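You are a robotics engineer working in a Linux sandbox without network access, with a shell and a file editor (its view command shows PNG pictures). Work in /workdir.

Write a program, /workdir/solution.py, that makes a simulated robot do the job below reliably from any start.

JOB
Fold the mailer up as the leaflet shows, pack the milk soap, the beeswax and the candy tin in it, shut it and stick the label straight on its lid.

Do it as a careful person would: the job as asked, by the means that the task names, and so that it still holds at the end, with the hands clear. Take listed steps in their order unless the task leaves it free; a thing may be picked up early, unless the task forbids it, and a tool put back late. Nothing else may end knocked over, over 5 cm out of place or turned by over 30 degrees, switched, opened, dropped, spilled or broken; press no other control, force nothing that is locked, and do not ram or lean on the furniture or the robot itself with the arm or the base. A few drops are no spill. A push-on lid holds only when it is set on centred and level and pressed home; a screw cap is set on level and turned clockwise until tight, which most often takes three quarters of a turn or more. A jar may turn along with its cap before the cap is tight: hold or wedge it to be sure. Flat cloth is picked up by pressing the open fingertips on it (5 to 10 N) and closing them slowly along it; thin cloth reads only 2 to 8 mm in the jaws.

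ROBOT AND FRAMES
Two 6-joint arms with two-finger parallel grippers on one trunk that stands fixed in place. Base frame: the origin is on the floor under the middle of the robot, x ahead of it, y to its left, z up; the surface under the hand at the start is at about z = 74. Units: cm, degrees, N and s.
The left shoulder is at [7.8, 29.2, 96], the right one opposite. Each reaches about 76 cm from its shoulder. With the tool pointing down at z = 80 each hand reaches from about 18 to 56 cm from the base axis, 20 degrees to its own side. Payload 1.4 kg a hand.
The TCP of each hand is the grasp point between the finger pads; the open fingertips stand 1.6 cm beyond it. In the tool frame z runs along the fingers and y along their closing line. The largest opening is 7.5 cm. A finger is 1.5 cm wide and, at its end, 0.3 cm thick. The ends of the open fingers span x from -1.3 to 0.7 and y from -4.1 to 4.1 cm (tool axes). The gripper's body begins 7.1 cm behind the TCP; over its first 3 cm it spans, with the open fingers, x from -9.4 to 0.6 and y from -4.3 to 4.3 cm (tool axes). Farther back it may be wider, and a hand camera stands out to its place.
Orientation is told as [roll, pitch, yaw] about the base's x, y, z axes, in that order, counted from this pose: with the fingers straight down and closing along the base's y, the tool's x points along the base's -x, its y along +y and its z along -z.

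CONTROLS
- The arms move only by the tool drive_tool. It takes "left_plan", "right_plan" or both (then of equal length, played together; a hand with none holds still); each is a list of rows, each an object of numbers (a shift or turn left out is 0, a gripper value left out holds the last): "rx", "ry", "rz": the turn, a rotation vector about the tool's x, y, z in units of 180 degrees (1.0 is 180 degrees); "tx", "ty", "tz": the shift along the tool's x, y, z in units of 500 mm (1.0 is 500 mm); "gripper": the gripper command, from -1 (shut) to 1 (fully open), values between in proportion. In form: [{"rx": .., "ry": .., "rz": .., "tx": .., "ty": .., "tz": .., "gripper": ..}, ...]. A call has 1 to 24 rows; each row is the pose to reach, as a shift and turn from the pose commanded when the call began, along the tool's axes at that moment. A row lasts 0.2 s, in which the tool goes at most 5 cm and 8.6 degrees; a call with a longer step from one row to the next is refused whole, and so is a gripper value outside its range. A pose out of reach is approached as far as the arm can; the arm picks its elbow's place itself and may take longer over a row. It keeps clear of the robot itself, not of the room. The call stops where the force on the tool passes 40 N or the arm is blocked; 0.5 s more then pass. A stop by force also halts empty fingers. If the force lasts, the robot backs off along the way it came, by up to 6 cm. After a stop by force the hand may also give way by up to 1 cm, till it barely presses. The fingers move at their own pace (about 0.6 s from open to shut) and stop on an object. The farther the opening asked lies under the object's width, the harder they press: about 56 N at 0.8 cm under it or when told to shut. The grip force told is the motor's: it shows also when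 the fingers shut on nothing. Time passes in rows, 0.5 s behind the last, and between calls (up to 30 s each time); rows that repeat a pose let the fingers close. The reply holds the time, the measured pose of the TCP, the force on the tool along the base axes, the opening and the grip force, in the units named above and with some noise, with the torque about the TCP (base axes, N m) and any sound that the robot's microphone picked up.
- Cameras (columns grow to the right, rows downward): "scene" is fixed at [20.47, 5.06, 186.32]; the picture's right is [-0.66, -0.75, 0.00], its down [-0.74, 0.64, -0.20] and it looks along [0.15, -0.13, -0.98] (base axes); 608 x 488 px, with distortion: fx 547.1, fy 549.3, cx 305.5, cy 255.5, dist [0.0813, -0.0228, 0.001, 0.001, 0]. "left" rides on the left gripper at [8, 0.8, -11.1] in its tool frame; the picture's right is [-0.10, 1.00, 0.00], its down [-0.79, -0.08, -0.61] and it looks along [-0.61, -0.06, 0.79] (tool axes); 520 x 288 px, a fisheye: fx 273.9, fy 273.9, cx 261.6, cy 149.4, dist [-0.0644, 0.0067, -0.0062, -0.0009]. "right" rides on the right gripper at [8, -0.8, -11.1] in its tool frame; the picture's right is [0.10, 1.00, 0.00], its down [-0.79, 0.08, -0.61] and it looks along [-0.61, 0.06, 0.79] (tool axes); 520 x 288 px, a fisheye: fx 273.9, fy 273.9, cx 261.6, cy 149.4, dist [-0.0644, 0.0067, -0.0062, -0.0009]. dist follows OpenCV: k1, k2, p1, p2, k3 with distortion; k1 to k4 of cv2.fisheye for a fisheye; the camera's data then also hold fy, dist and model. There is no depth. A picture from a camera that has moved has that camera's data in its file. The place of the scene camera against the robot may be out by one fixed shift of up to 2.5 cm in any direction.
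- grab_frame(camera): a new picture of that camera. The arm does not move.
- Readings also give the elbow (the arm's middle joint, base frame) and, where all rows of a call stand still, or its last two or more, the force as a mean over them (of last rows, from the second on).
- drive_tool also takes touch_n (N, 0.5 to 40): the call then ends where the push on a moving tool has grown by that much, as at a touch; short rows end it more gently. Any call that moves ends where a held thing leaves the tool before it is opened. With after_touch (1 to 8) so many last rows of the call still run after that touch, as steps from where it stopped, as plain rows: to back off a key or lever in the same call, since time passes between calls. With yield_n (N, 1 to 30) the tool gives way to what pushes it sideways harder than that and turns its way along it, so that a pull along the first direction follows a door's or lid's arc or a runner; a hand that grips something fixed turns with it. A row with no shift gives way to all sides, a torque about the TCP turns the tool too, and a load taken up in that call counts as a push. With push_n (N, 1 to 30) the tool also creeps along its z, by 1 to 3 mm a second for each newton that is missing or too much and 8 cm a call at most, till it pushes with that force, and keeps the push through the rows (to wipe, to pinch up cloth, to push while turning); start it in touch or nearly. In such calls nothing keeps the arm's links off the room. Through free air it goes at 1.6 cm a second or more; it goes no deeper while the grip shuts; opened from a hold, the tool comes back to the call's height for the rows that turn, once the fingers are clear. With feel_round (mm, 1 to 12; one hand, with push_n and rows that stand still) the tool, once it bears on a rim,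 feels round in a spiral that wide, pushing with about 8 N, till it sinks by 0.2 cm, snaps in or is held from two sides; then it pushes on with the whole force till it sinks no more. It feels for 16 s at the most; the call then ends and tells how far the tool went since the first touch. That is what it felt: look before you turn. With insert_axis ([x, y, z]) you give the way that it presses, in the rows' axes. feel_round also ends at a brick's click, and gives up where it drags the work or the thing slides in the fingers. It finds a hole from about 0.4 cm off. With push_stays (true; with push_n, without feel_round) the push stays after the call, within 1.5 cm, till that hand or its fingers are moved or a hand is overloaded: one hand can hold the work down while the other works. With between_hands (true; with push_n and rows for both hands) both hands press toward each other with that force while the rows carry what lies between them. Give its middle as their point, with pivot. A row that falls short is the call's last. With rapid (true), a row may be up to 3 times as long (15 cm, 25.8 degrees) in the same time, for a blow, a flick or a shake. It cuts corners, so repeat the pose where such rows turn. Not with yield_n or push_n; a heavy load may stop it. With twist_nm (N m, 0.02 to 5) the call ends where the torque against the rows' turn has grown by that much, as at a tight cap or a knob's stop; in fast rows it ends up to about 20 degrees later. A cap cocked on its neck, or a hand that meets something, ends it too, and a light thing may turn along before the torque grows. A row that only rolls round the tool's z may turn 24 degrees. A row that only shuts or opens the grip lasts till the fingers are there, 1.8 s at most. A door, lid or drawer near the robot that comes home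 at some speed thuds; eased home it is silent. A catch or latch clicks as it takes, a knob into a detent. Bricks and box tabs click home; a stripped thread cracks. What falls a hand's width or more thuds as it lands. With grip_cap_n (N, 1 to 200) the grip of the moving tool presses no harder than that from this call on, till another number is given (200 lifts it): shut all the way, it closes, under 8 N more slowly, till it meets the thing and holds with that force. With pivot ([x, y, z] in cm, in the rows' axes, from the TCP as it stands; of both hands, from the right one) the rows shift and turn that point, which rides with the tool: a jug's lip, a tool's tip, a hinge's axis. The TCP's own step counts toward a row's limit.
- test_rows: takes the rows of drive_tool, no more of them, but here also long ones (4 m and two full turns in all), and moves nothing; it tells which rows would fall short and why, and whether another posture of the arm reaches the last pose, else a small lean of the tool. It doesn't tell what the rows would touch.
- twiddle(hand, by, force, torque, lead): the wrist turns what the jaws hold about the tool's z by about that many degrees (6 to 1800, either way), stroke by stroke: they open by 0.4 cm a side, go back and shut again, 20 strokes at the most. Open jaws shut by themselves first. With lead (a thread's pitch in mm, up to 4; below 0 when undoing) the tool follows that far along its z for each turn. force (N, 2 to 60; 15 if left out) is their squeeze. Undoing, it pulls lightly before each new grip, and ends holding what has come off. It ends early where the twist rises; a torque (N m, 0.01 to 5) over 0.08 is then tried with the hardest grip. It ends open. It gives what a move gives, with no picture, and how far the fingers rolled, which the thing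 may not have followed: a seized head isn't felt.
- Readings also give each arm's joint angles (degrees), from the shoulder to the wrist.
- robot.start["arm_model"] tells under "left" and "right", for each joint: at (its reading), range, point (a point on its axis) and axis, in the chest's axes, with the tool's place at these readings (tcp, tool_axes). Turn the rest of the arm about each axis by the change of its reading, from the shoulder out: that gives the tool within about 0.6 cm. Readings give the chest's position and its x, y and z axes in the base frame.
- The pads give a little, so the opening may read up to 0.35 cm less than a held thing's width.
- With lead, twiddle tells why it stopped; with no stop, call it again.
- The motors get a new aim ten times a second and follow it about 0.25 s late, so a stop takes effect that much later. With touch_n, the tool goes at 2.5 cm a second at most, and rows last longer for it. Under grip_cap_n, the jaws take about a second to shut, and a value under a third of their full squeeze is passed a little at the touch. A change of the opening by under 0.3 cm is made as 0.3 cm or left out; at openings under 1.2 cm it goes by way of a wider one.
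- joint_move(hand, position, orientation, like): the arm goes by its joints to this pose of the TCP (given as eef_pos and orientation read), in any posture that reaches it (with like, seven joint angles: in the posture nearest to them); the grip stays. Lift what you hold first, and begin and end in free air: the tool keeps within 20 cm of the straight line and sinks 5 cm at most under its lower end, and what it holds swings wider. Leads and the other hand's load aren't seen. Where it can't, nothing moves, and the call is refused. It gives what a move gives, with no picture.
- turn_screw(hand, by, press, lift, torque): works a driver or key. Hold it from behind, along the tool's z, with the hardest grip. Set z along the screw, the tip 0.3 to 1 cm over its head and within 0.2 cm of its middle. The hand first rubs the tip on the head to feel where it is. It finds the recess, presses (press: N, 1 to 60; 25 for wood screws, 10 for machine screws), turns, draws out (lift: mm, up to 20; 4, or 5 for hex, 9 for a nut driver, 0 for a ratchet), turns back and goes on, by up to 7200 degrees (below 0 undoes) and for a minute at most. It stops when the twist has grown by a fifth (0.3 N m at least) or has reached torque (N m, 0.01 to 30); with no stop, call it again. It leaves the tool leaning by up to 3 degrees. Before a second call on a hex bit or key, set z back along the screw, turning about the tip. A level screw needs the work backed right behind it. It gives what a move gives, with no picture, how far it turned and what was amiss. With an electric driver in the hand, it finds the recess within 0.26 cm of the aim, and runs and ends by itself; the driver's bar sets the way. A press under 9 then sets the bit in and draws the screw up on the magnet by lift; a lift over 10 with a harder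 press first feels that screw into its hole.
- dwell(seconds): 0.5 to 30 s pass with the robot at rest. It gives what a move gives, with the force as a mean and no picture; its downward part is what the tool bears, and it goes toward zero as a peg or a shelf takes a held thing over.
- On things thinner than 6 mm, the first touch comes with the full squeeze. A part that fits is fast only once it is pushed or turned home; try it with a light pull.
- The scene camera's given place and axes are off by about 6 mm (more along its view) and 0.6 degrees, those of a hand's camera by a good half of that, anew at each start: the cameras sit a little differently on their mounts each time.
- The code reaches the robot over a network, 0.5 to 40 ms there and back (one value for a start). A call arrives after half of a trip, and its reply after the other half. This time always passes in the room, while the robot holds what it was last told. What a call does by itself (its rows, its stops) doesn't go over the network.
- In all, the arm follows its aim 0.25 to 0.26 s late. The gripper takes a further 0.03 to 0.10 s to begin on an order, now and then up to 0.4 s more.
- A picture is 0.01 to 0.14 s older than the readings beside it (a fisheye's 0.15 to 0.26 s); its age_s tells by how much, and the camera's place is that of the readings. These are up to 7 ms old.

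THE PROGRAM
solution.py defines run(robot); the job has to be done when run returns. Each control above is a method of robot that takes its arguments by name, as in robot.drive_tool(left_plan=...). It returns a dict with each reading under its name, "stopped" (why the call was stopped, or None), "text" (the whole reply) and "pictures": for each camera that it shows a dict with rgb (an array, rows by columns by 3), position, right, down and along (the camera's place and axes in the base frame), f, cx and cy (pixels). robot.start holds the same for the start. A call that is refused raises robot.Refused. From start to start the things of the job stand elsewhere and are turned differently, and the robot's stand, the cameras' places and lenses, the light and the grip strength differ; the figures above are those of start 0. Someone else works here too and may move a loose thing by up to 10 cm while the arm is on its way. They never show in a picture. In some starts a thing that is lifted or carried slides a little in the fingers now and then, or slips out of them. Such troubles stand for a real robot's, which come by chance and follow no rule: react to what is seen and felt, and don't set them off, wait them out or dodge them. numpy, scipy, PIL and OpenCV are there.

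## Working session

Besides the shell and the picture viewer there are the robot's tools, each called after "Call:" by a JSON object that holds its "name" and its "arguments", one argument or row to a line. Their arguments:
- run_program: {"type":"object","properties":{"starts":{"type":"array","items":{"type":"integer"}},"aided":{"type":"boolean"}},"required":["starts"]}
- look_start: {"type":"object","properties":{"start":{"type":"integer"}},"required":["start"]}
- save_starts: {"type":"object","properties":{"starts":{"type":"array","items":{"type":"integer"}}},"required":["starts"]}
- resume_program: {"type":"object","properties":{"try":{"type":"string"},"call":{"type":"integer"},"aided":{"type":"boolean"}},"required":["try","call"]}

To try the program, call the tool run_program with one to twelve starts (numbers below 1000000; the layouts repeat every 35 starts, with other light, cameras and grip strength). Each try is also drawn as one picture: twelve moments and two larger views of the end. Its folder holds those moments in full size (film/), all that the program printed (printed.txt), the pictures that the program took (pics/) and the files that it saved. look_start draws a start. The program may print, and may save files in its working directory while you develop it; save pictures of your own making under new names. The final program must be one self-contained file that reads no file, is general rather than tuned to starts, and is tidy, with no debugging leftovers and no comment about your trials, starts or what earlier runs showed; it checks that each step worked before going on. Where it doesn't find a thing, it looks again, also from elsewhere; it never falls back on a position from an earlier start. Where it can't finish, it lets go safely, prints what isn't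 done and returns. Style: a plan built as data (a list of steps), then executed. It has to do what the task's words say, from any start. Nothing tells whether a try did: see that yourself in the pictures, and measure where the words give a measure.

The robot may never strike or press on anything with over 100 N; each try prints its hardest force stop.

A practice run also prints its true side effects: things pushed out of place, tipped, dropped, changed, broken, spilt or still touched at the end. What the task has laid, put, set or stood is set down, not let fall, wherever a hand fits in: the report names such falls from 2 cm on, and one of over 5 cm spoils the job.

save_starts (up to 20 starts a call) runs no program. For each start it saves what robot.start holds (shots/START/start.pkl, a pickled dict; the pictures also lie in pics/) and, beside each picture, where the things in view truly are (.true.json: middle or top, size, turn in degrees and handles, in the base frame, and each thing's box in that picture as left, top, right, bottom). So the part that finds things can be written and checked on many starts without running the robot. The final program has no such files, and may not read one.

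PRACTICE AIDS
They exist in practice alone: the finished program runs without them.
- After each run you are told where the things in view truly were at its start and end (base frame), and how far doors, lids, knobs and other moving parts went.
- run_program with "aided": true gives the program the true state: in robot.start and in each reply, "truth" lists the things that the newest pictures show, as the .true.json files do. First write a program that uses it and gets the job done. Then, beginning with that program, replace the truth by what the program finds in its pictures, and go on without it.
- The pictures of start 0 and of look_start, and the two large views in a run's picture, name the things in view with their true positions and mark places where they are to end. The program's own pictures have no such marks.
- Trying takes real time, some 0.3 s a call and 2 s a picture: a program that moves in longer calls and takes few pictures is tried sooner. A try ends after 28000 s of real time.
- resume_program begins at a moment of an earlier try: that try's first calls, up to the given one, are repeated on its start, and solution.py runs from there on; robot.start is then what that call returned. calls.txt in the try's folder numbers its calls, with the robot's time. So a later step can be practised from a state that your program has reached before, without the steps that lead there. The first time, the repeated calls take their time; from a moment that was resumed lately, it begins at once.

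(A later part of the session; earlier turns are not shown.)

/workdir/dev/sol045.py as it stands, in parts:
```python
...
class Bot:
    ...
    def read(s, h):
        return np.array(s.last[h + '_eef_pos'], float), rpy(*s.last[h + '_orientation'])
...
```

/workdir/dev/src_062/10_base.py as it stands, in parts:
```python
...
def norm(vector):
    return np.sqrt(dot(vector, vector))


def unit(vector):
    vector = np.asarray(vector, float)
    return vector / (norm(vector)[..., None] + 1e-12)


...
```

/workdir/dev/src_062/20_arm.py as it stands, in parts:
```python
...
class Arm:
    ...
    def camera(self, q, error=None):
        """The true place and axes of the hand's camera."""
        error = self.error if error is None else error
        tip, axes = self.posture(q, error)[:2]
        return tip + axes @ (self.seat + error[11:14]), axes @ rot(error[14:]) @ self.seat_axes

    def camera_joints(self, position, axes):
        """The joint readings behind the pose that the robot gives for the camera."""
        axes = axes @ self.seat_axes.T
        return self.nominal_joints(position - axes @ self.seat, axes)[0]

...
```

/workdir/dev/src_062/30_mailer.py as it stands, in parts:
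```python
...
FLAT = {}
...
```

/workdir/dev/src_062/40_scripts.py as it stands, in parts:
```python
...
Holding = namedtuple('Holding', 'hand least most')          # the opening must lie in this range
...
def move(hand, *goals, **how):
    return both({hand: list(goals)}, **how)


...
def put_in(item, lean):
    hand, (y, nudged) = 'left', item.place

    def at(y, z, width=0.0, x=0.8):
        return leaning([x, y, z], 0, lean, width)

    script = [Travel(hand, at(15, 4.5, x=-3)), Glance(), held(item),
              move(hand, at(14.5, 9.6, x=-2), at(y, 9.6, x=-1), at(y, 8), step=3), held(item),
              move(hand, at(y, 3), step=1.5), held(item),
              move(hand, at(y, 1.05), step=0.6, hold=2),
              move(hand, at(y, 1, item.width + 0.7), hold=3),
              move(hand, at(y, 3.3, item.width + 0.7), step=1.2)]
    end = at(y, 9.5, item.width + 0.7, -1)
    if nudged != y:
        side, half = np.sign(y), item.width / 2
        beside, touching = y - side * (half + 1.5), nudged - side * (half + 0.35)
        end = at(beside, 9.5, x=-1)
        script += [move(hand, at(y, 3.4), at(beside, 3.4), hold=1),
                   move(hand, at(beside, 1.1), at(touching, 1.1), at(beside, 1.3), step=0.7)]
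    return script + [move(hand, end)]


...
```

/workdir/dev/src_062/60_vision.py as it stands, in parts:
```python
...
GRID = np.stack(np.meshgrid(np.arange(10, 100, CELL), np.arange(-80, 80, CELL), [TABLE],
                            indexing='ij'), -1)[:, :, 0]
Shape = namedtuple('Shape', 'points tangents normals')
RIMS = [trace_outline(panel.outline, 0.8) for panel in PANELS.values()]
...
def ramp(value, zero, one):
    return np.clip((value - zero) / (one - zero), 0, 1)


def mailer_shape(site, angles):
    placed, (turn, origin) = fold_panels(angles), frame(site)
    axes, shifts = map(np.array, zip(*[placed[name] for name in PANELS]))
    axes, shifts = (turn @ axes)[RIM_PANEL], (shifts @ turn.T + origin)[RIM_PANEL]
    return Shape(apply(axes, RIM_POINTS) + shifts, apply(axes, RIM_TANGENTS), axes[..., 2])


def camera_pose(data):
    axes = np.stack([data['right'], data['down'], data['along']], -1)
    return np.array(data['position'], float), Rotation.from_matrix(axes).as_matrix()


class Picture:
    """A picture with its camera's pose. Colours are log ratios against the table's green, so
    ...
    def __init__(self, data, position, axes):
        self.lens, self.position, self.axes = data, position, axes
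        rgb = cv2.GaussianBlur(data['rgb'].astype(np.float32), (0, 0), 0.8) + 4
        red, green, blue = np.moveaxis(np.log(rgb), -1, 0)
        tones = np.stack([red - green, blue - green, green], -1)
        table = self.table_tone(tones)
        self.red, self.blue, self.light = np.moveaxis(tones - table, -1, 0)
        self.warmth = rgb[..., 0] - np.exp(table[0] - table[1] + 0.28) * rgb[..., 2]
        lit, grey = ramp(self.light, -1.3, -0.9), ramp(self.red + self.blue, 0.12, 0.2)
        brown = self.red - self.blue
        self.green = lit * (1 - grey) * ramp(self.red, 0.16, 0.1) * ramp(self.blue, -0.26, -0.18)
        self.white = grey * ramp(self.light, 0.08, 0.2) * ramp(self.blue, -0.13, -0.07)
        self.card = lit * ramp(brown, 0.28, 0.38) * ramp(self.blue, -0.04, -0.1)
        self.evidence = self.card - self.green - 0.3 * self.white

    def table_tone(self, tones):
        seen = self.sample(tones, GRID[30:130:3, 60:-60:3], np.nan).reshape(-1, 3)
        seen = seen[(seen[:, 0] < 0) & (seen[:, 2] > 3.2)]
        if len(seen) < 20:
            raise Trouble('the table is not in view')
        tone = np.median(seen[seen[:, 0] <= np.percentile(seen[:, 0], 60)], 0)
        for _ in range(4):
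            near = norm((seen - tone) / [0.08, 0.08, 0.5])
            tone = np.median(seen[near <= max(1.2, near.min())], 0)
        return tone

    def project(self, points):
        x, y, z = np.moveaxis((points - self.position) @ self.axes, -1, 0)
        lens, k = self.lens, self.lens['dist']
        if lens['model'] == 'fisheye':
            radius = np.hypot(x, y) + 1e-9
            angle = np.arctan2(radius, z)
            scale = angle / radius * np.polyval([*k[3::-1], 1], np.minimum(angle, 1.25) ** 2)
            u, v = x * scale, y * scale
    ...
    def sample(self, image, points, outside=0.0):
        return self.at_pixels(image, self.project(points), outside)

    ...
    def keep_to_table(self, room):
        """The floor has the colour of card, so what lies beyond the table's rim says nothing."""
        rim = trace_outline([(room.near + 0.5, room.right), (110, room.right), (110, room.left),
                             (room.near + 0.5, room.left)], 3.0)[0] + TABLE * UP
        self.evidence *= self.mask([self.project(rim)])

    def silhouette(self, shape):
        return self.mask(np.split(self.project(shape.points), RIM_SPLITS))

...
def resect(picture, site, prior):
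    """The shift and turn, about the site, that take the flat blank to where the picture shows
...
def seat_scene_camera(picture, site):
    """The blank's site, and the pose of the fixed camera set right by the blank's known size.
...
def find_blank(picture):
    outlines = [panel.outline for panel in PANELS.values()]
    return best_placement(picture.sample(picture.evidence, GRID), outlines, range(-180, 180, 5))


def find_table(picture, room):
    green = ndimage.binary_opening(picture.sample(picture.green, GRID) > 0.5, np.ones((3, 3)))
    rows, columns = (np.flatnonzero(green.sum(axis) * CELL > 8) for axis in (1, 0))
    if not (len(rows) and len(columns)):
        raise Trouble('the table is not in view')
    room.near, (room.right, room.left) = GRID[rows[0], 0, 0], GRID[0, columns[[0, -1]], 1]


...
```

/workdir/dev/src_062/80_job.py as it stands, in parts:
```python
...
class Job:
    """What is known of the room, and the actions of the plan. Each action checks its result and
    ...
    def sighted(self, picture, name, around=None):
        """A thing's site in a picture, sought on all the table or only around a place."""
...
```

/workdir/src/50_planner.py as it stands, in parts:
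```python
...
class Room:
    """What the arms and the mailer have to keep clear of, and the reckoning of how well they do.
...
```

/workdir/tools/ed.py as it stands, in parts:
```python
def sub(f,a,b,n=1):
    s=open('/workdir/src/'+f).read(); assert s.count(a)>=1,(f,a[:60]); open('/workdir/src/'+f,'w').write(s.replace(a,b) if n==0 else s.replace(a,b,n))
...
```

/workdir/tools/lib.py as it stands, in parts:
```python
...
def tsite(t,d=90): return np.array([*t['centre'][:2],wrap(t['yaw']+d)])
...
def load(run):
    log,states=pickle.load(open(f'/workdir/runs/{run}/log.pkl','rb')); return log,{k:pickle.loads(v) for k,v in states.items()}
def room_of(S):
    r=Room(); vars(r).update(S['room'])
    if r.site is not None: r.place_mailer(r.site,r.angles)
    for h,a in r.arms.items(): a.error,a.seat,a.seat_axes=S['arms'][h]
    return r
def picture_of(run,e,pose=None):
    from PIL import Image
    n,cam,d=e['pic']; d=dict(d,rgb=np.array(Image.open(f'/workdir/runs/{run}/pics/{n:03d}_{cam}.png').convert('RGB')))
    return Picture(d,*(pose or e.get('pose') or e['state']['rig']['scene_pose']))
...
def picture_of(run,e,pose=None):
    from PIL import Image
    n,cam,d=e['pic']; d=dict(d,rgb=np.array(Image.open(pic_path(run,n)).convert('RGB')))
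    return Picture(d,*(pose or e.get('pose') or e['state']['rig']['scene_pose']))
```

```bash
cd /workdir && grep -h -E "l \[ ?0.8 +(0.6|-?0.[0-9]) +3.4\]" runs/062_start*/trace.txt runs/059_start*/trace.txt | sed -E 's/\|.*//' | awk '{print}' | cut -c1-100 | head -50; cat > /tmp/c.py <<'E'
exec(open('/workdir/tools/lib.py').read())
from PIL import Image
fs=sorted(glob.glob('/workdir/runs/062_start55/pics/0[0-1]*_scene.png'))[1:4]; print(fs)
out=[]
for f in fs:
    d=json.load(open(f[:-3]+'json')); d['rgb']=np.array(Image.open(f).convert('RGB')); 
    P=Picture(d,*camera_pose(d)); r=Room(); find_table(P,r); P.keep_to_table(r); b=find_blank(P); print(r.near,r.left,r.right,b)
    site,pose,n=seat_scene_camera(P,b[0]); print(site,n); out.append(d['rgb'])
cv2.imwrite('/workdir/dev/v.jpg',np.concatenate([out[0],out[-1]],1)[...,::-1],[1,85])
E
python3 /tmp/c.py
```

```text
1539 #565    l [0.8 0.6 3.4] err[-0.1  0.3 -0.4] F[0 0 0] w0.0 g16 
1579 #586    l [0.8 0.6 3.4] err[-0.1 -0.1  0. ] F[-2  3  0] w0.0 g44 
 843 #383    l [0.8 0.6 3.4] err[ 0.1  0.1 -0.3] F[ 2 -1  0] w0.0 g16 
 880 #403    l [0.8 0.6 3.4] err[-0.2 -0.1  0.1] F[-2  2  0] w0.0 g38 
 771 #345    l [0.8 0.6 3.4] err[-0.1  0.1 -0.2] F[ 4 -4 -1] w0.0 g12 
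 809 #365    l [0.8 0.6 3.4] err[-0.1 -0.2  0.2] F[-2  2  1] w0.0 g46 
 781 #334    l [0.8 0.6 3.4] err[ 0.1  0.3 -0.2] F[ 3 -1 -1] w0.0 g10 
 818 #354    l [0.8 0.6 3.4] err[-0.1 -0.2  0.2] F[-2  2  0] w0.0 g39 
 922 #389    l [0.8 0.6 3.4] err[ 0.1  0.  -0.2] F[ 2 -2 -1] w0.0 g16 
 961 #409    l [0.8 0.6 3.4] err[-0.1 -0.1  0.2] F[-1  2  1] w0.0 g31 
 795 #346    l [0.8 0.6 3.4] err[-0.   0.2 -0.2] F[ 2 -2 -1] w0.0 g18 
 832 #366    l [0.8 0.6 3.4] err[-0.1 -0.4  0.3] F[-2  2  0] w0.0 g44 
 915 #379    l [0.8 0.6 3.4] err[-0.3  0.2 -0.6] F[ 1 -3  1] w4.55 g9 
 985 #417    l [0.8 0.6 3.4] err[-0.   0.1 -0.5] F[ 2 -2 -2] w0.0 g40 
1025 #438    l [0.8 0.6 3.4] err[-0.2  0.   0.2] F[-1  3  0] w0.0 g40 
1102 #455    l [0.8 0.6 3.4] err[ 0.1  0.1 -0.1] F[ 2 -2 -2] w0.0 g15 
1140 #475    l [0.8 0.6 3.4] err[-0.1 -0.1  0.2] F[-2  2  0] w0.0 g43 
 883 #385    l [0.8 0.6 3.4] err[ 0.1  0.1 -0.4] F[ 2 -3 -1] w0.0 g6 
 919 #405    l [0.8 0.6 3.4] err[-0.1 -0.3  0. ] F[-2  1  0] w0.0 g42 
 822 #342    l [0.8 0.6 3.4] err[-0.1  0.2 -0.2] F[ 0 -2  0] w0.0 g39 
 860 #363    l [0.8 0.6 3.4] err[-0.  -0.   0.3] F[-2  3  1] w0.0 g38 
 823 #366    l [0.8 0.6 3.4] err[ 0.1  0.2 -0.2] F[ 1 -1 -1] w0.0 g15 
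 862 #386    l [0.8 0.6 3.4] err[ 0.1 -0.1  0. ] F[-2  2  1] w0.0 g41 
 863 #368    l [0.8 0.6 3.4] err[-0.1  0.1 -0.1] F[ 2 -2 -1] w0.0 g16 
 904 #389    l [0.8 0.6 3.4] err[ 0.1 -0.2  0.3] F[-2  3  1] w0.0 g40 
 934 #391    l [0.8 0.6 3.4] err[-0.   0.1 -0.2] F[ 1 -2 -1] w0.0 g17 
 971 #412    l [0.8 0.6 3.4] err[-0.  -0.2  0.1] F[0 1 0] w0.0 g45 
 945 #406    l [0.8 0.6 3.4] err[-0.2  0.2 -0.3] F[ 3 -2 -1] w0.0 g0 
 983 #427    l [0.8 0.6 3.4] err[-0.1 -0.3  0.3] F[-3  2  1] w0.0 g44 
 830 #362    l [0.8 0.6 3.4] err[-0.2  0.  -0.3] F[ 2 -2 -1] w0.0 g15 
 869 #383    l [0.8 0.6 3.4] err[ 0.  -0.4  0.3] F[-1  1  0] w0.0 g41 
 844 #366    l [0.8 0.6 3.4] err[-0.  -0.  -0.4] F[ 2 -1 -2] w0.0 g17 
 897 #399    l [0.8 0.6 3.4] err[-0.3 -0.1  0.1] F[-1  3  0] w0.0 g44 
 805 #359    l [0.8 0.6 3.4] err[ 0.   0.1 -0.2] F[ 2 -1  0] w0.0 g15 
 844 #379    l [0.8 0.6 3.4] err[-0.2 -0.1  0.2] F[-1  2  1] w0.0 g40 
 781 #355    l [0.8 0.6 3.4] err[-0.1 -0.  -0.4] F[ 2 -2 -1] w0.07 g0 
 818 #376    l [0.8 0.6 3.4] err[ 0.  -0.1  0.1] F[-2  2  1] w0.0 g44 
 779 #354    l [0.8 0.6 3.4] err[ 0.   0.1 -0.2] F[ 2 -2  0] w0.0 g14 
 824 #378    l [0.8 0.6 3.4] err[-0.1 -0.3  0.4] F[-2  2  0] w0.0 g38 
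 807 #356    l [0.8 0.6 3.4] err[ 0.1  0.2 -0.1] F[ 2 -2  0] w0.0 g8 
 844 #376    l [0.8 0.6 3.4] err[-0.1 -0.   0.2] F[-1  4  2] w0.0 g38 
 854 #358    l [0.8 0.6 3.4] err[-0.1  0.2 -0.2] F[ 1 -2 -2] w0.0 g14 
 891 #378    l [0.8 0.6 3.4] err[-0.2 -0.1  0.2] F[-2  1  1] w0.0 g39 
 855 #367    l [0.8 0.6 3.4] err[-0.   0.3 -0.2] F[ 3 -3  0] w0.11 g0 
 893 #388    l [0.8 0.6 3.4] err[-0.  -0.4  0.3] F[-2  2  0] w0.0 g40 
 806 #357    l [0.8 0.6 3.4] err[-0.1  0.2 -0.3] F[ 3 -2 -1] w0.03 g0 
 844 #378    l [0.8 0.6 3.4] err[-0.1 -0.1  0.3] F[-2  2  0] w0.0 g44 
['/workdir/runs/062_start55/pics/006_scene.png', '/workdir/runs/062_start55/pics/007_scene.png', '/workdir/runs/062_start55/pics/018_scene.png']
23.5 69.0 -60.5 (array([ 39.5,   5. , -10. ]), np.float32(0.6082168))
[ 38.95   5.31 -10.24] 79
23.5 69.0 -60.5 (array([ 39.5,   5. , -10. ]), np.float32(0.6650253))
[ 38.96   5.32 -10.29] 96
23.5 69.0 -60.5 (array([ 39.5,   5. , -10. ]), np.float32(0.6306056))
[ 38.94   5.31 -10.21] 84
```

View /workdir/dev/v.jpg

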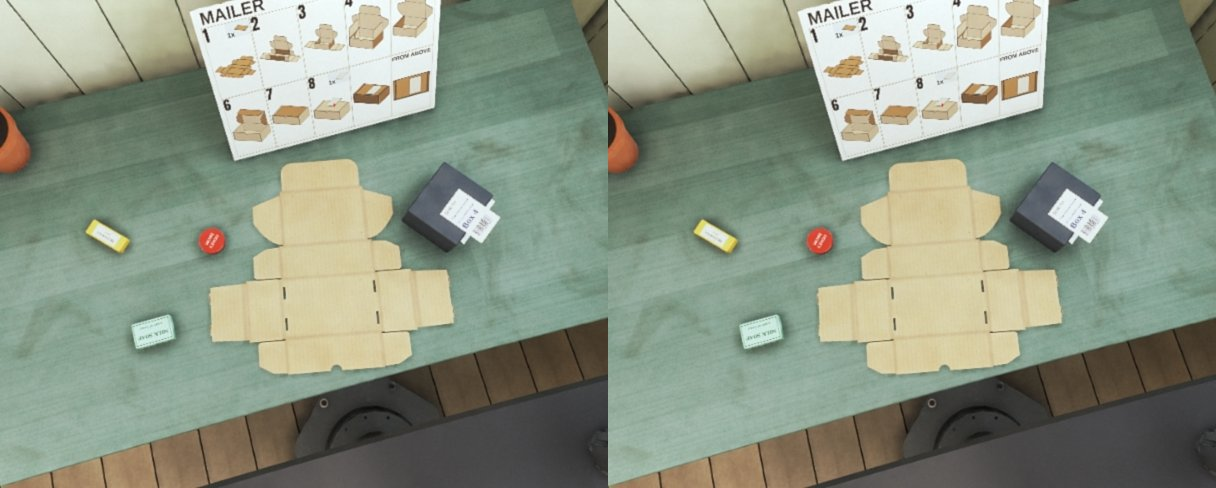

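```bash
cd /workdir && nproc; ls shots | wc -l; ls shots | tr '\n' ' '; ls runs | cut -d_ -f1 | uniq -c | tail -22 | tr '\n' ' '; cat > /tmp/d.py <<'E'
exec(open('/workdir/tools/lib.py').read())
from PIL import Image
from multiprocessing import Pool
def one(run):
    fs=sorted(glob.glob(f'/workdir/runs/{run}/pics/0[0-1]*_scene.png'))
    if len(fs)<2: return None
    f=fs[1]; d=json.load(open(f[:-3]+'json')); d['rgb']=np.array(Image.open(f).convert('RGB'))
    P=Picture(d,*camera_pose(d)); r=Room(); find_table(P,r); P.keep_to_table(r); b=find_blank(P)
    site,pose,n=seat_scene_camera(P,b[0]); P=Picture(d,*pose)
    m=cv2.erode(P.silhouette(mailer_shape(site,FLAT)),None,iterations=3)>0
    q=lambda a:np.percentile(a[m],[5,50,95]).round(2)
    return '%-12s score %.2f n %3d brown %s blue %s red %s light %s rgb %s table %s'%(run,b[1],n,q(P.red-P.blue),q(P.blue),q(P.red),q(P.light),np.median(d['rgb'][m],0),np.median(d['rgb'][P.green>.9],0))
runs=[os.path.basename(r) for r in sorted(glob.glob('/workdir/runs/05[5-9]_*')+glob.glob('/workdir/runs/06[02]_*'))]
with Pool(4) as p: print(*filter(None,p.map(one,runs)),sep='\n')
E
python3 /tmp/d.py
```

```text
2
35
0 1 10 11 12 13 14 15 16 17 18 19 2 20 21 22 23 24 25 26 27 28 29 3 30 31 32 33 34 4 5 6 7 8 9       1 041       1 042       1 043       1 044       1 045      12 046      12 047       1 048      12 049       1 050       1 051      12 052      12 053       1 054       1 055       1 056       1 057       1 058      12 059       6 060       1 061      12 062 059_start24  score 0.95 n 122 brown [0.41 0.47 0.52] blue [-0.21 -0.18 -0.14] red [0.27 0.29 0.32] light [0.2  0.27 0.31] rgb [235. 212. 159.] table [116. 142. 127.]
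059_start25  score 0.96 n 129 brown [0.54 0.59 0.62] blue [-0.27 -0.25 -0.18] red [0.33 0.34 0.38] light [0.04 0.4  0.45] rgb [185. 158. 100.] table [ 82. 100.  81.]
059_start26  score 0.92 n 116 brown [0.51 0.55 0.59] blue [-0.22 -0.19 -0.16] red [0.34 0.35 0.37] light [0.28 0.35 0.39] rgb [194. 173. 133.] table [ 86. 112. 105.]
059_start27  score 0.97 n 144 brown [0.47 0.52 0.57] blue [-0.21 -0.18 -0.15] red [0.31 0.33 0.36] light [0.29 0.36 0.42] rgb [205. 183. 135.] table [ 94. 120. 107.]
059_start28  score 0.96 n 145 brown [0.41 0.44 0.49] blue [-0.22 -0.19 -0.16] red [0.24 0.26 0.28] light [0.21 0.27 0.31] rgb [227. 199. 139.] table [126. 145. 122.]
059_start29  score 0.92 n 123 brown [0.41 0.45 0.51] blue [-0.18 -0.15 -0.12] red [0.28 0.3  0.33] light [0.22 0.28 0.32] rgb [223. 202. 149.] table [114. 141. 120.]
059_start30  score 0.96 n 149 brown [0.42 0.47 0.54] blue [-0.21 -0.16 -0.14] red [0.28 0.3  0.33] light [0.17 0.24 0.28] rgb [206. 185. 137.] table [105. 131. 114.]
059_start31  score 0.95 n 140 brown [0.53 0.56 0.59] blue [-0.26 -0.24 -0.22] red [0.31 0.32 0.34] light [0.3  0.38 0.41] rgb [198. 175. 119.] table [ 92. 113.  97.]
059_start32  score 0.96 n 136 brown [0.53 0.56 0.6 ] blue [-0.24 -0.22 -0.19] red [0.33 0.34 0.36] light [0.32 0.4  0.43] rgb [195. 173. 119.] table [ 86. 108.  92.]
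059_start33  score 0.70 n  88 brown [0.32 0.36 0.51] blue [-0.19 -0.11 -0.08] red [0.24 0.25 0.32] light [0.16 0.35 0.38] rgb [233. 219. 170.] table [123. 151. 130.]
059_start34  score 0.92 n 130 brown [0.38 0.43 0.49] blue [-0.2  -0.17 -0.14] red [0.24 0.26 0.29] light [0.29 0.36 0.4 ] rgb [236. 196. 128.] table [124. 135. 104.]
059_start7   score 0.95 n 133 brown [0.41 0.47 0.53] blue [-0.2  -0.17 -0.13] red [0.28 0.31 0.33] light [0.2  0.28 0.32] rgb [210. 196. 145.] table [107. 139. 121.]
060_start1   score 0.86 n 106 brown [0.05 0.62 0.66] blue [-0.27 -0.24  0.14] red [0.19 0.37 0.43] light [-0.59  0.34  0.39] rgb [154. 133.  93.] table [72. 91. 82.]
060_start11  score 0.95 n 132 brown [0.53 0.58 0.62] blue [-0.25 -0.22 -0.18] red [0.34 0.36 0.39] light [0.22 0.42 0.46] rgb [218. 197. 138.] table [ 92. 121. 108.]
060_start14  score 0.92 n 135 brown [0.43 0.48 0.55] blue [-0.19 -0.15 -0.12] red [0.3  0.33 0.36] light [0.23 0.32 0.37] rgb [241. 211. 165.] table [119. 147. 135.]
060_start15  score 0.90 n 124 brown [0.41 0.47 0.6 ] blue [-0.23 -0.18 -0.15] red [0.26 0.29 0.36] light [-0.06  0.29  0.34] rgb [226. 206. 149.] table [117. 144. 125.]
060_start25  score 0.96 n 129 brown [0.54 0.59 0.62] blue [-0.27 -0.25 -0.18] red [0.33 0.34 0.38] light [0.04 0.4  0.45] rgb [185. 158. 100.] table [ 82. 100.  81.]
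060_start4   score 0.97 n 142 brown [0.56 0.6  0.65] blue [-0.27 -0.24 -0.22] red [0.34 0.35 0.39] light [0.2  0.37 0.42] rgb [188. 167. 123.] table [ 86. 110. 104.]
062_start40  score 0.95 n 143 brown [0.51 0.55 0.6 ] blue [-0.26 -0.23 -0.2 ] red [0.3  0.32 0.36] light [0.2  0.34 0.39] rgb [227. 210. 149.] table [118. 152. 135.]
062_start45  score 0.98 n 146 brown [0.53 0.57 0.63] blue [-0.26 -0.23 -0.2 ] red [0.32 0.34 0.38] light [0.33 0.46 0.51] rgb [224. 183. 119.] table [ 98. 114.  94.]
062_start46  score 0.92 n 132 brown [0.54 0.58 0.62] blue [-0.24 -0.22 -0.19] red [0.34 0.36 0.38] light [0.2  0.35 0.39] rgb [191. 167. 132.] table [ 94. 119. 117.]
062_start47  score 0.95 n 125 brown [0.37 0.42 0.5 ] blue [-0.22 -0.17 -0.14] red [0.23 0.25 0.29] light [0.24 0.31 0.35] rgb [224. 199. 149.] table [119. 138. 120.]
062_start48  score 0.97 n 146 brown [0.54 0.57 0.61] blue [-0.27 -0.25 -0.22] red [0.31 0.33 0.35] light [0.3  0.4  0.44] rgb [196. 168. 112.] table [ 94. 112.  97.]
062_start49  score 0.91 n 134 brown [0.37 0.43 0.49] blue [-0.17 -0.14 -0.1 ] red [0.27 0.29 0.32] light [0.2  0.3  0.33] rgb [217. 207. 162.] table [112. 145. 130.]
062_start50  score 0.89 n 109 brown [0.29 0.59 0.64] blue [-0.27 -0.25  0.01] red [0.28 0.34 0.4 ] light [-0.48  0.37  0.43] rgb [197. 156. 101.] table [ 93. 104.  87.]
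062_start51  score 0.90 n 119 brown [0.43 0.47 0.54] blue [-0.18 -0.13 -0.11] red [0.32 0.34 0.37] light [0.23 0.3  0.33] rgb [225. 204. 155.] table [107. 138. 118.]
062_start52  score 0.96 n 122 brown [0.5  0.54 0.58] blue [-0.22 -0.2  -0.17] red [0.33 0.34 0.38] light [0.07 0.33 0.38] rgb [227. 210. 164.] table [106. 139. 134.]
062_start54  score 0.90 n 130 brown [0.41 0.47 0.53] blue [-0.21 -0.17 -0.14] red [0.26 0.29 0.32] light [0.19 0.26 0.32] rgb [229. 201. 154.] table [120. 144. 129.]
062_start55  score 0.61 n  79 brown [0.31 0.34 0.4 ] blue [-0.15 -0.12 -0.09] red [0.21 0.23 0.25] light [0.2  0.25 0.27] rgb [214. 204. 162.] table [129. 156. 138.]
062_start58  score 0.95 n 139 brown [0.38 0.42 0.5 ] blue [-0.19 -0.15 -0.12] red [0.26 0.28 0.32] light [0.26 0.34 0.37] rgb [236. 213. 143.] table [120. 145. 113.]
```

```bash
cd /workdir && cat > /tmp/e.py <<'E'
exec(open('/workdir/tools/lib.py').read())
from PIL import Image
_bp=best_placement; SC=[]
def best_placement(*a):
    r=_bp(*a); SC.append(r[1]); return r
for run in ['062_start55','059_start33','062_start47','062_start49','062_start58','062_start48']:
    log,st=load(run); print(run,[l.split('CAL')[1][:6] for l in open(f'/workdir/runs/{run}/trace.txt') if ' CAL' in l])
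    o={}
    for e in log:
        if e['kind']=='sighted' and e['found'] is not None:
            P=picture_of(run,e); r=room_of(e['state']); j=Job.__new__(Job); j.room=r
            f=j.sighted(P,e['name'],None if e['pic'][1]=='scene' else e['found']); o.setdefault((e['name'],e['pic'][1]),[]).append(round(float(SC[-1]),2))
    print('  ',{k:(min(v),max(v)) for k,v in o.items()})
    S=st[[k for k in st if k[0]==1][0]]; r=room_of(S); S2=st[[k for k in st if k[0]==2][0]]; r2=room_of(S2)
    b=[]
    for f in sorted(glob.glob(f'/workdir/runs/{run}/pics/0[0-4]*_[lr]*.png'))[2:10]:
        d=json.load(open(f[:-3]+'json')); d['rgb']=np.array(Image.open(f).convert('RGB')); h='left' if 'left' in f else 'right'; a=r2.arms[h]
        P=Picture(d,*a.camera(a.camera_joints(*camera_pose(d)))); m=cv2.erode(P.silhouette(mailer_shape(r.site,FLAT)),None,iterations=3)>0; m&=(P.light>-0.3)
        P.keep_to_table(r); b.append('%.2f/%.2f/%d'%(np.median((P.red-P.blue)[m]),np.median(P.blue[m]),resect(P,r.site,3*[3]+3*[6])[2]))
    print('  ',*b)
E
python3 /tmp/e.py
```

```text
062_start55 [' 4 4 [', ' 4 4 [', ' 9 9 [', ' 8 8 [']
   {('label', 'scene'): (0.64, 0.66), ('milk soap', 'scene'): (0.69, 0.78), ('beeswax', 'scene'): (0.58, 0.58), ('candy tin', 'scene'): (0.83, 0.85), ('milk soap', 'left'): (0.42, 0.91), ('candy tin', 'left'): (0.82, 0.84), ('beeswax', 'left'): (0.64, 0.64)}
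   0.40/-0.13/85 0.55/-0.21/102 0.47/-0.17/93 0.45/-0.16/121 0.43/-0.14/81 0.53/-0.21/99
059_start33 [' 4 4 [', ' 4 4 [', ' 9 9 [', ' 9 9 [']
   {('label', 'scene'): (0.84, 0.87), ('milk soap', 'scene'): (0.59, 0.66), ('beeswax', 'scene'): (0.59, 0.6), ('candy tin', 'scene'): (0.86, 0.86), ('milk soap', 'left'): (0.79, 0.84), ('beeswax', 'left'): (0.6, 0.6), ('candy tin', 'left'): (0.83, 0.83)}
   0.48/-0.17/71 0.45/-0.15/94 0.61/-0.24/82 0.51/-0.18/82 0.43/-0.15/48 0.43/-0.15/85 0.41/-0.14/73 0.41/-0.14/76
062_start47 [' 4 4 [', ' 3 3 [', ' 8 8 [', ' 8 8 [']
   {('label', 'scene'): (0.83, 0.9), ('milk soap', 'scene'): (0.7, 0.77), ('beeswax', 'scene'): (0.42, 0.43), ('candy tin', 'scene'): (0.8, 0.8), ('milk soap', 'left'): (0.8, 0.8), ('beeswax', 'left'): (0.56, 0.56), ('candy tin', 'left'): (0.83, 0.83)}
   0.54/-0.23/58 0.50/-0.21/73 0.50/-0.20/88 0.65/-0.25/83 0.53/-0.21/46 0.55/-0.23/81 0.54/-0.24/80 0.60/-0.26/90
062_start49 [' 4 4 [', ' 3 3 [', ' 8 8 [', ' 8 8 [']
   {('label', 'scene'): (0.76, 0.85), ('milk soap', 'scene'): (0.69, 0.7), ('beeswax', 'scene'): (0.55, 0.58), ('candy tin', 'scene'): (0.76, 0.8), ('beeswax', 'left'): (0.57, 0.6), ('candy tin', 'left'): (0.77, 0.83), ('milk soap', 'left'): (0.43, 0.43)}
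   0.42/-0.14/96 0.43/-0.14/76 0.63/-0.25/92 0.59/-0.22/98 0.44/-0.31/64 0.44/-0.15/84 0.45/-0.15/82 0.44/-0.17/93
062_start58 [' 4 4 [', ' 4 4 [', ' 9 9 [', ' 9 9 [']
   {('label', 'scene'): (0.78, 0.83), ('milk soap', 'scene'): (0.62, 0.66), ('beeswax', 'scene'): (0.62, 0.63), ('candy tin', 'scene'): (0.75, 0.75), ('milk soap', 'left'): (0.78, 0.88), ('candy tin', 'left'): (0.86, 0.87), ('beeswax', 'left'): (0.6, 0.6)}
   0.55/-0.22/87 0.54/-0.21/81 0.54/-0.21/110 0.54/-0.21/79 0.45/-0.16/80 0.43/-0.15/73 0.50/-0.20/90 0.45/-0.16/112
062_start48 [' 4 4 [', ' 4 4 [', ' 9 9 [', ' 9 9 [']
   {('label', 'scene'): (0.8, 0.8), ('milk soap', 'scene'): (0.79, 0.84), ('beeswax', 'scene'): (0.52, 0.64), ('candy tin', 'scene'): (0.82, 0.86), ('milk soap', 'left'): (0.77, 0.84), ('beeswax', 'left'): (0.57, 0.64), ('candy tin', 'left'): (0.85, 0.87)}
   0.60/-0.25/88 0.53/-0.23/104 0.59/-0.24/87 0.63/-0.25/100 0.58/-0.23/74 0.50/-0.25/100 0.49/-0.25/108 0.53/-0.23/77
```

```bash
cd /workdir && cat tools/ed.py && cat > /tmp/f.py <<'E'
exec(open('/workdir/tools/ed.py').read())
sub(V,"""        brown = self.red - self.blue
""","""        richness = self.card_richness()
        brown, yellow = (self.red - self.blue) / richness, -self.blue / richness
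""")
sub(V,"ramp(brown, 0.28, 0.38) * ramp(self.blue, -0.04, -0.1)","ramp(brown, 0.28, 0.38) * ramp(yellow, 0.04, 0.1)")
sub(V,"""        seen = self.sample(tones, GRID[30:130:3, 60:-60:3], np.nan).reshape(-1, 3)
        seen = seen[(seen[:, 0] < 0) & (seen[:, 2] > 3.2)]
        if len(seen) < 20:
""","""        for places in (MID_TABLE, GRID[10:140:2, 20:-20:2]):
            seen = self.sample(tones, places, np.nan).reshape(-1, 3)
            seen = seen[(seen[:, 0] < 0) & (seen[:, 2] > 3.2)]
            if len(seen) > 50:
                break
        if len(seen) < 20:
""")
sub(V,"""        return tone

""","""        return tone

    def card_richness(self):
        \"\"\"Strong light bleaches the card: the share of its full colour that is left.\"\"\"
        lit_card = (self.blue < -0.04) & (self.light > 0.1)
        brown = self.sample((self.red - self.blue) * lit_card, MID_TABLE) / 0.5
        return np.clip(np.median(np.r_[brown[brown > 0.4], np.ones(15)]), 0.6, 1)

""")
sub(V,"""Shape = namedtuple('Shape'""","""MID_TABLE = GRID[30:130:3, 60:-60:3]
Shape = namedtuple('Shape'""")
sub(S,"""              move(hand, at(y, 3.3, item.width + 0.7), step=1.2)]""","""              move(hand, at(y, 4.4, item.width + 0.7), step=1.2)]""")
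sub(S,"""move(hand, at(y, 3.4), at(beside, 3.4), hold=1),
""","""move(hand, at(y, 4.4), at(beside, 4.4), hold=1), Holding(hand, -1, 2),
                   move(hand, at(beside, 3), step=0.7),
""")
E
python3 /tmp/f.py; grep -n "def put_in" -A21 src/40_scripts.py; python3 /tmp/d.py | cut -c1-32 | paste - - - -
```

```text
def sub(f,a,b,n=1):
    s=open('/workdir/src/'+f).read(); assert s.count(a)>=1,(f,a[:60]); open('/workdir/src/'+f,'w').write(s.replace(a,b) if n==0 else s.replace(a,b,n))
def between(f,a,b,new):
    s=open('/workdir/src/'+f).read(); i=s.index(a); j=s.index(b,i) if b else len(s); open('/workdir/src/'+f,'w').write(s[:i]+new+s[j:])
S,P,V,R,J,M='40_scripts.py','50_planner.py','60_vision.py','70_robot.py','80_job.py','30_mailer.py'
393:def put_in(item, lean):
394-    hand, (y, nudged) = 'left', item.place
395-
396-    def at(y, z, width=0.0, x=0.8):
397-        return leaning([x, y, z], 0, lean, width)
398-
399-    script = [Travel(hand, at(15, 4.5, x=-3)), Glance(), held(item),
400-              move(hand, at(14.5, 9.6, x=-2), at(y, 9.6, x=-1), at(y, 8), step=3), held(item),
401-              move(hand, at(y, 3), step=1.5), held(item),
402-              move(hand, at(y, 1.05), step=0.6, hold=2),
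403-              move(hand, at(y, 1, item.width + 0.7), hold=3),
404-              move(hand, at(y, 4.4, item.width + 0.7), step=1.2)]
405-    end = at(y, 9.5, item.width + 0.7, -1)
406-    if nudged != y:
407-        side, half = np.sign(y), item.width / 2
408-        beside, touching = y - side * (half + 1.5), nudged - side * (half + 0.35)
409-        end = at(beside, 9.5, x=-1)
410-        script += [move(hand, at(y, 4.4), at(beside, 4.4), hold=1), Holding(hand, -1, 2),
411-                   move(hand, at(beside, 3), step=0.7),
412-                   move(hand, at(beside, 1.1), at(touching, 1.1), at(beside, 1.3), step=0.7)]
413-    return script + [move(hand, end)]
414-
059_start24  score 0.95 n 122 br	059_start25  score 0.96 n 129 br	059_start26  score 0.92 n 116 br	059_start27  score 0.97 n 144 br
059_start28  score 0.97 n 144 br	059_start29  score 0.93 n 123 br	059_start30  score 0.96 n 149 br	059_start31  score 0.95 n 140 br
059_start32  score 0.96 n 136 br	059_start33  score 0.92 n 122 br	059_start34  score 0.94 n 130 br	059_start7   score 0.96 n 132 br
060_start1   score 0.86 n 106 br	060_start11  score 0.95 n 132 br	060_start14  score 0.93 n 135 br	060_start15  score 0.90 n 124 br
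060_start25  score 0.96 n 129 br	060_start4   score 0.97 n 142 br	062_start40  score 0.95 n 143 br	062_start45  score 0.98 n 146 br
062_start46  score 0.92 n 132 br	062_start47  score 0.96 n 125 br	062_start48  score 0.97 n 146 br	062_start49  score 0.93 n 134 br
062_start50  score 0.89 n 109 br	062_start51  score 0.91 n 118 br	062_start52  score 0.96 n 122 br	062_start54  score 0.91 n 130 br
062_start55  score 0.96 n 148 br	062_start58  score 0.97 n 142 br		
```

```bash
cd /workdir && cat > /tmp/g.py <<'E'
exec(open('/workdir/tools/lib.py').read())
_ff=fit_face; LOW=[0.3]
def fit_face(p,ev,o,h,s): return _ff(p,ev,o,[LOW[0],h[-1]] if len(h)==2 else h,s)
R={}
for run in [os.path.basename(r) for r in sorted(glob.glob('/workdir/runs/062_*')+glob.glob('/workdir/runs/059_*'))]:
    log,st=load(run)
    for e in log:
        if e['kind']=='sighted' and e['found'] is not None and e['pic'][1]=='left' and e['name'] in('candy tin','beeswax') and e['name'] in e['things'] and 'mailer' in e['things']:
            P=picture_of(run,e); r=room_of(e['state']); j=Job.__new__(Job); j.room=r
            if P.position[2]>105: continue
            T=tsite(e['things']['mailer']); t=e['things'][e['name']]['centre']; g=np.array(t[:2])+r.site[:2]-T[:2]
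            if norm(g-e['found'][:2])>2.5: continue
            u=unit(np.r_[g-P.position[:2],0])[:2]; o=[]
            for LOW[0] in (0.3,0.7,1.1):
                f=j.sighted(P,e['name'],e['found']); o.append((f[:2]-g)@u)
            R.setdefault(e['name'],[]).append(o)
for k,v in R.items(): v=np.array(v); print(k,len(v),v.mean(0),v.std(0),v.max(0),v.min(0))
E
python3 /tmp/g.py
```

```text
beeswax 44 [ 0.21 -0.09 -0.41] [0.42 0.45 0.44] [1.19 0.94 0.94] [-1.26 -1.4  -1.32]
candy tin 42 [0.85 0.56 0.28] [0.47 0.46 0.44] [1.67 1.39 0.97] [-0.24 -0.39 -0.65]
```

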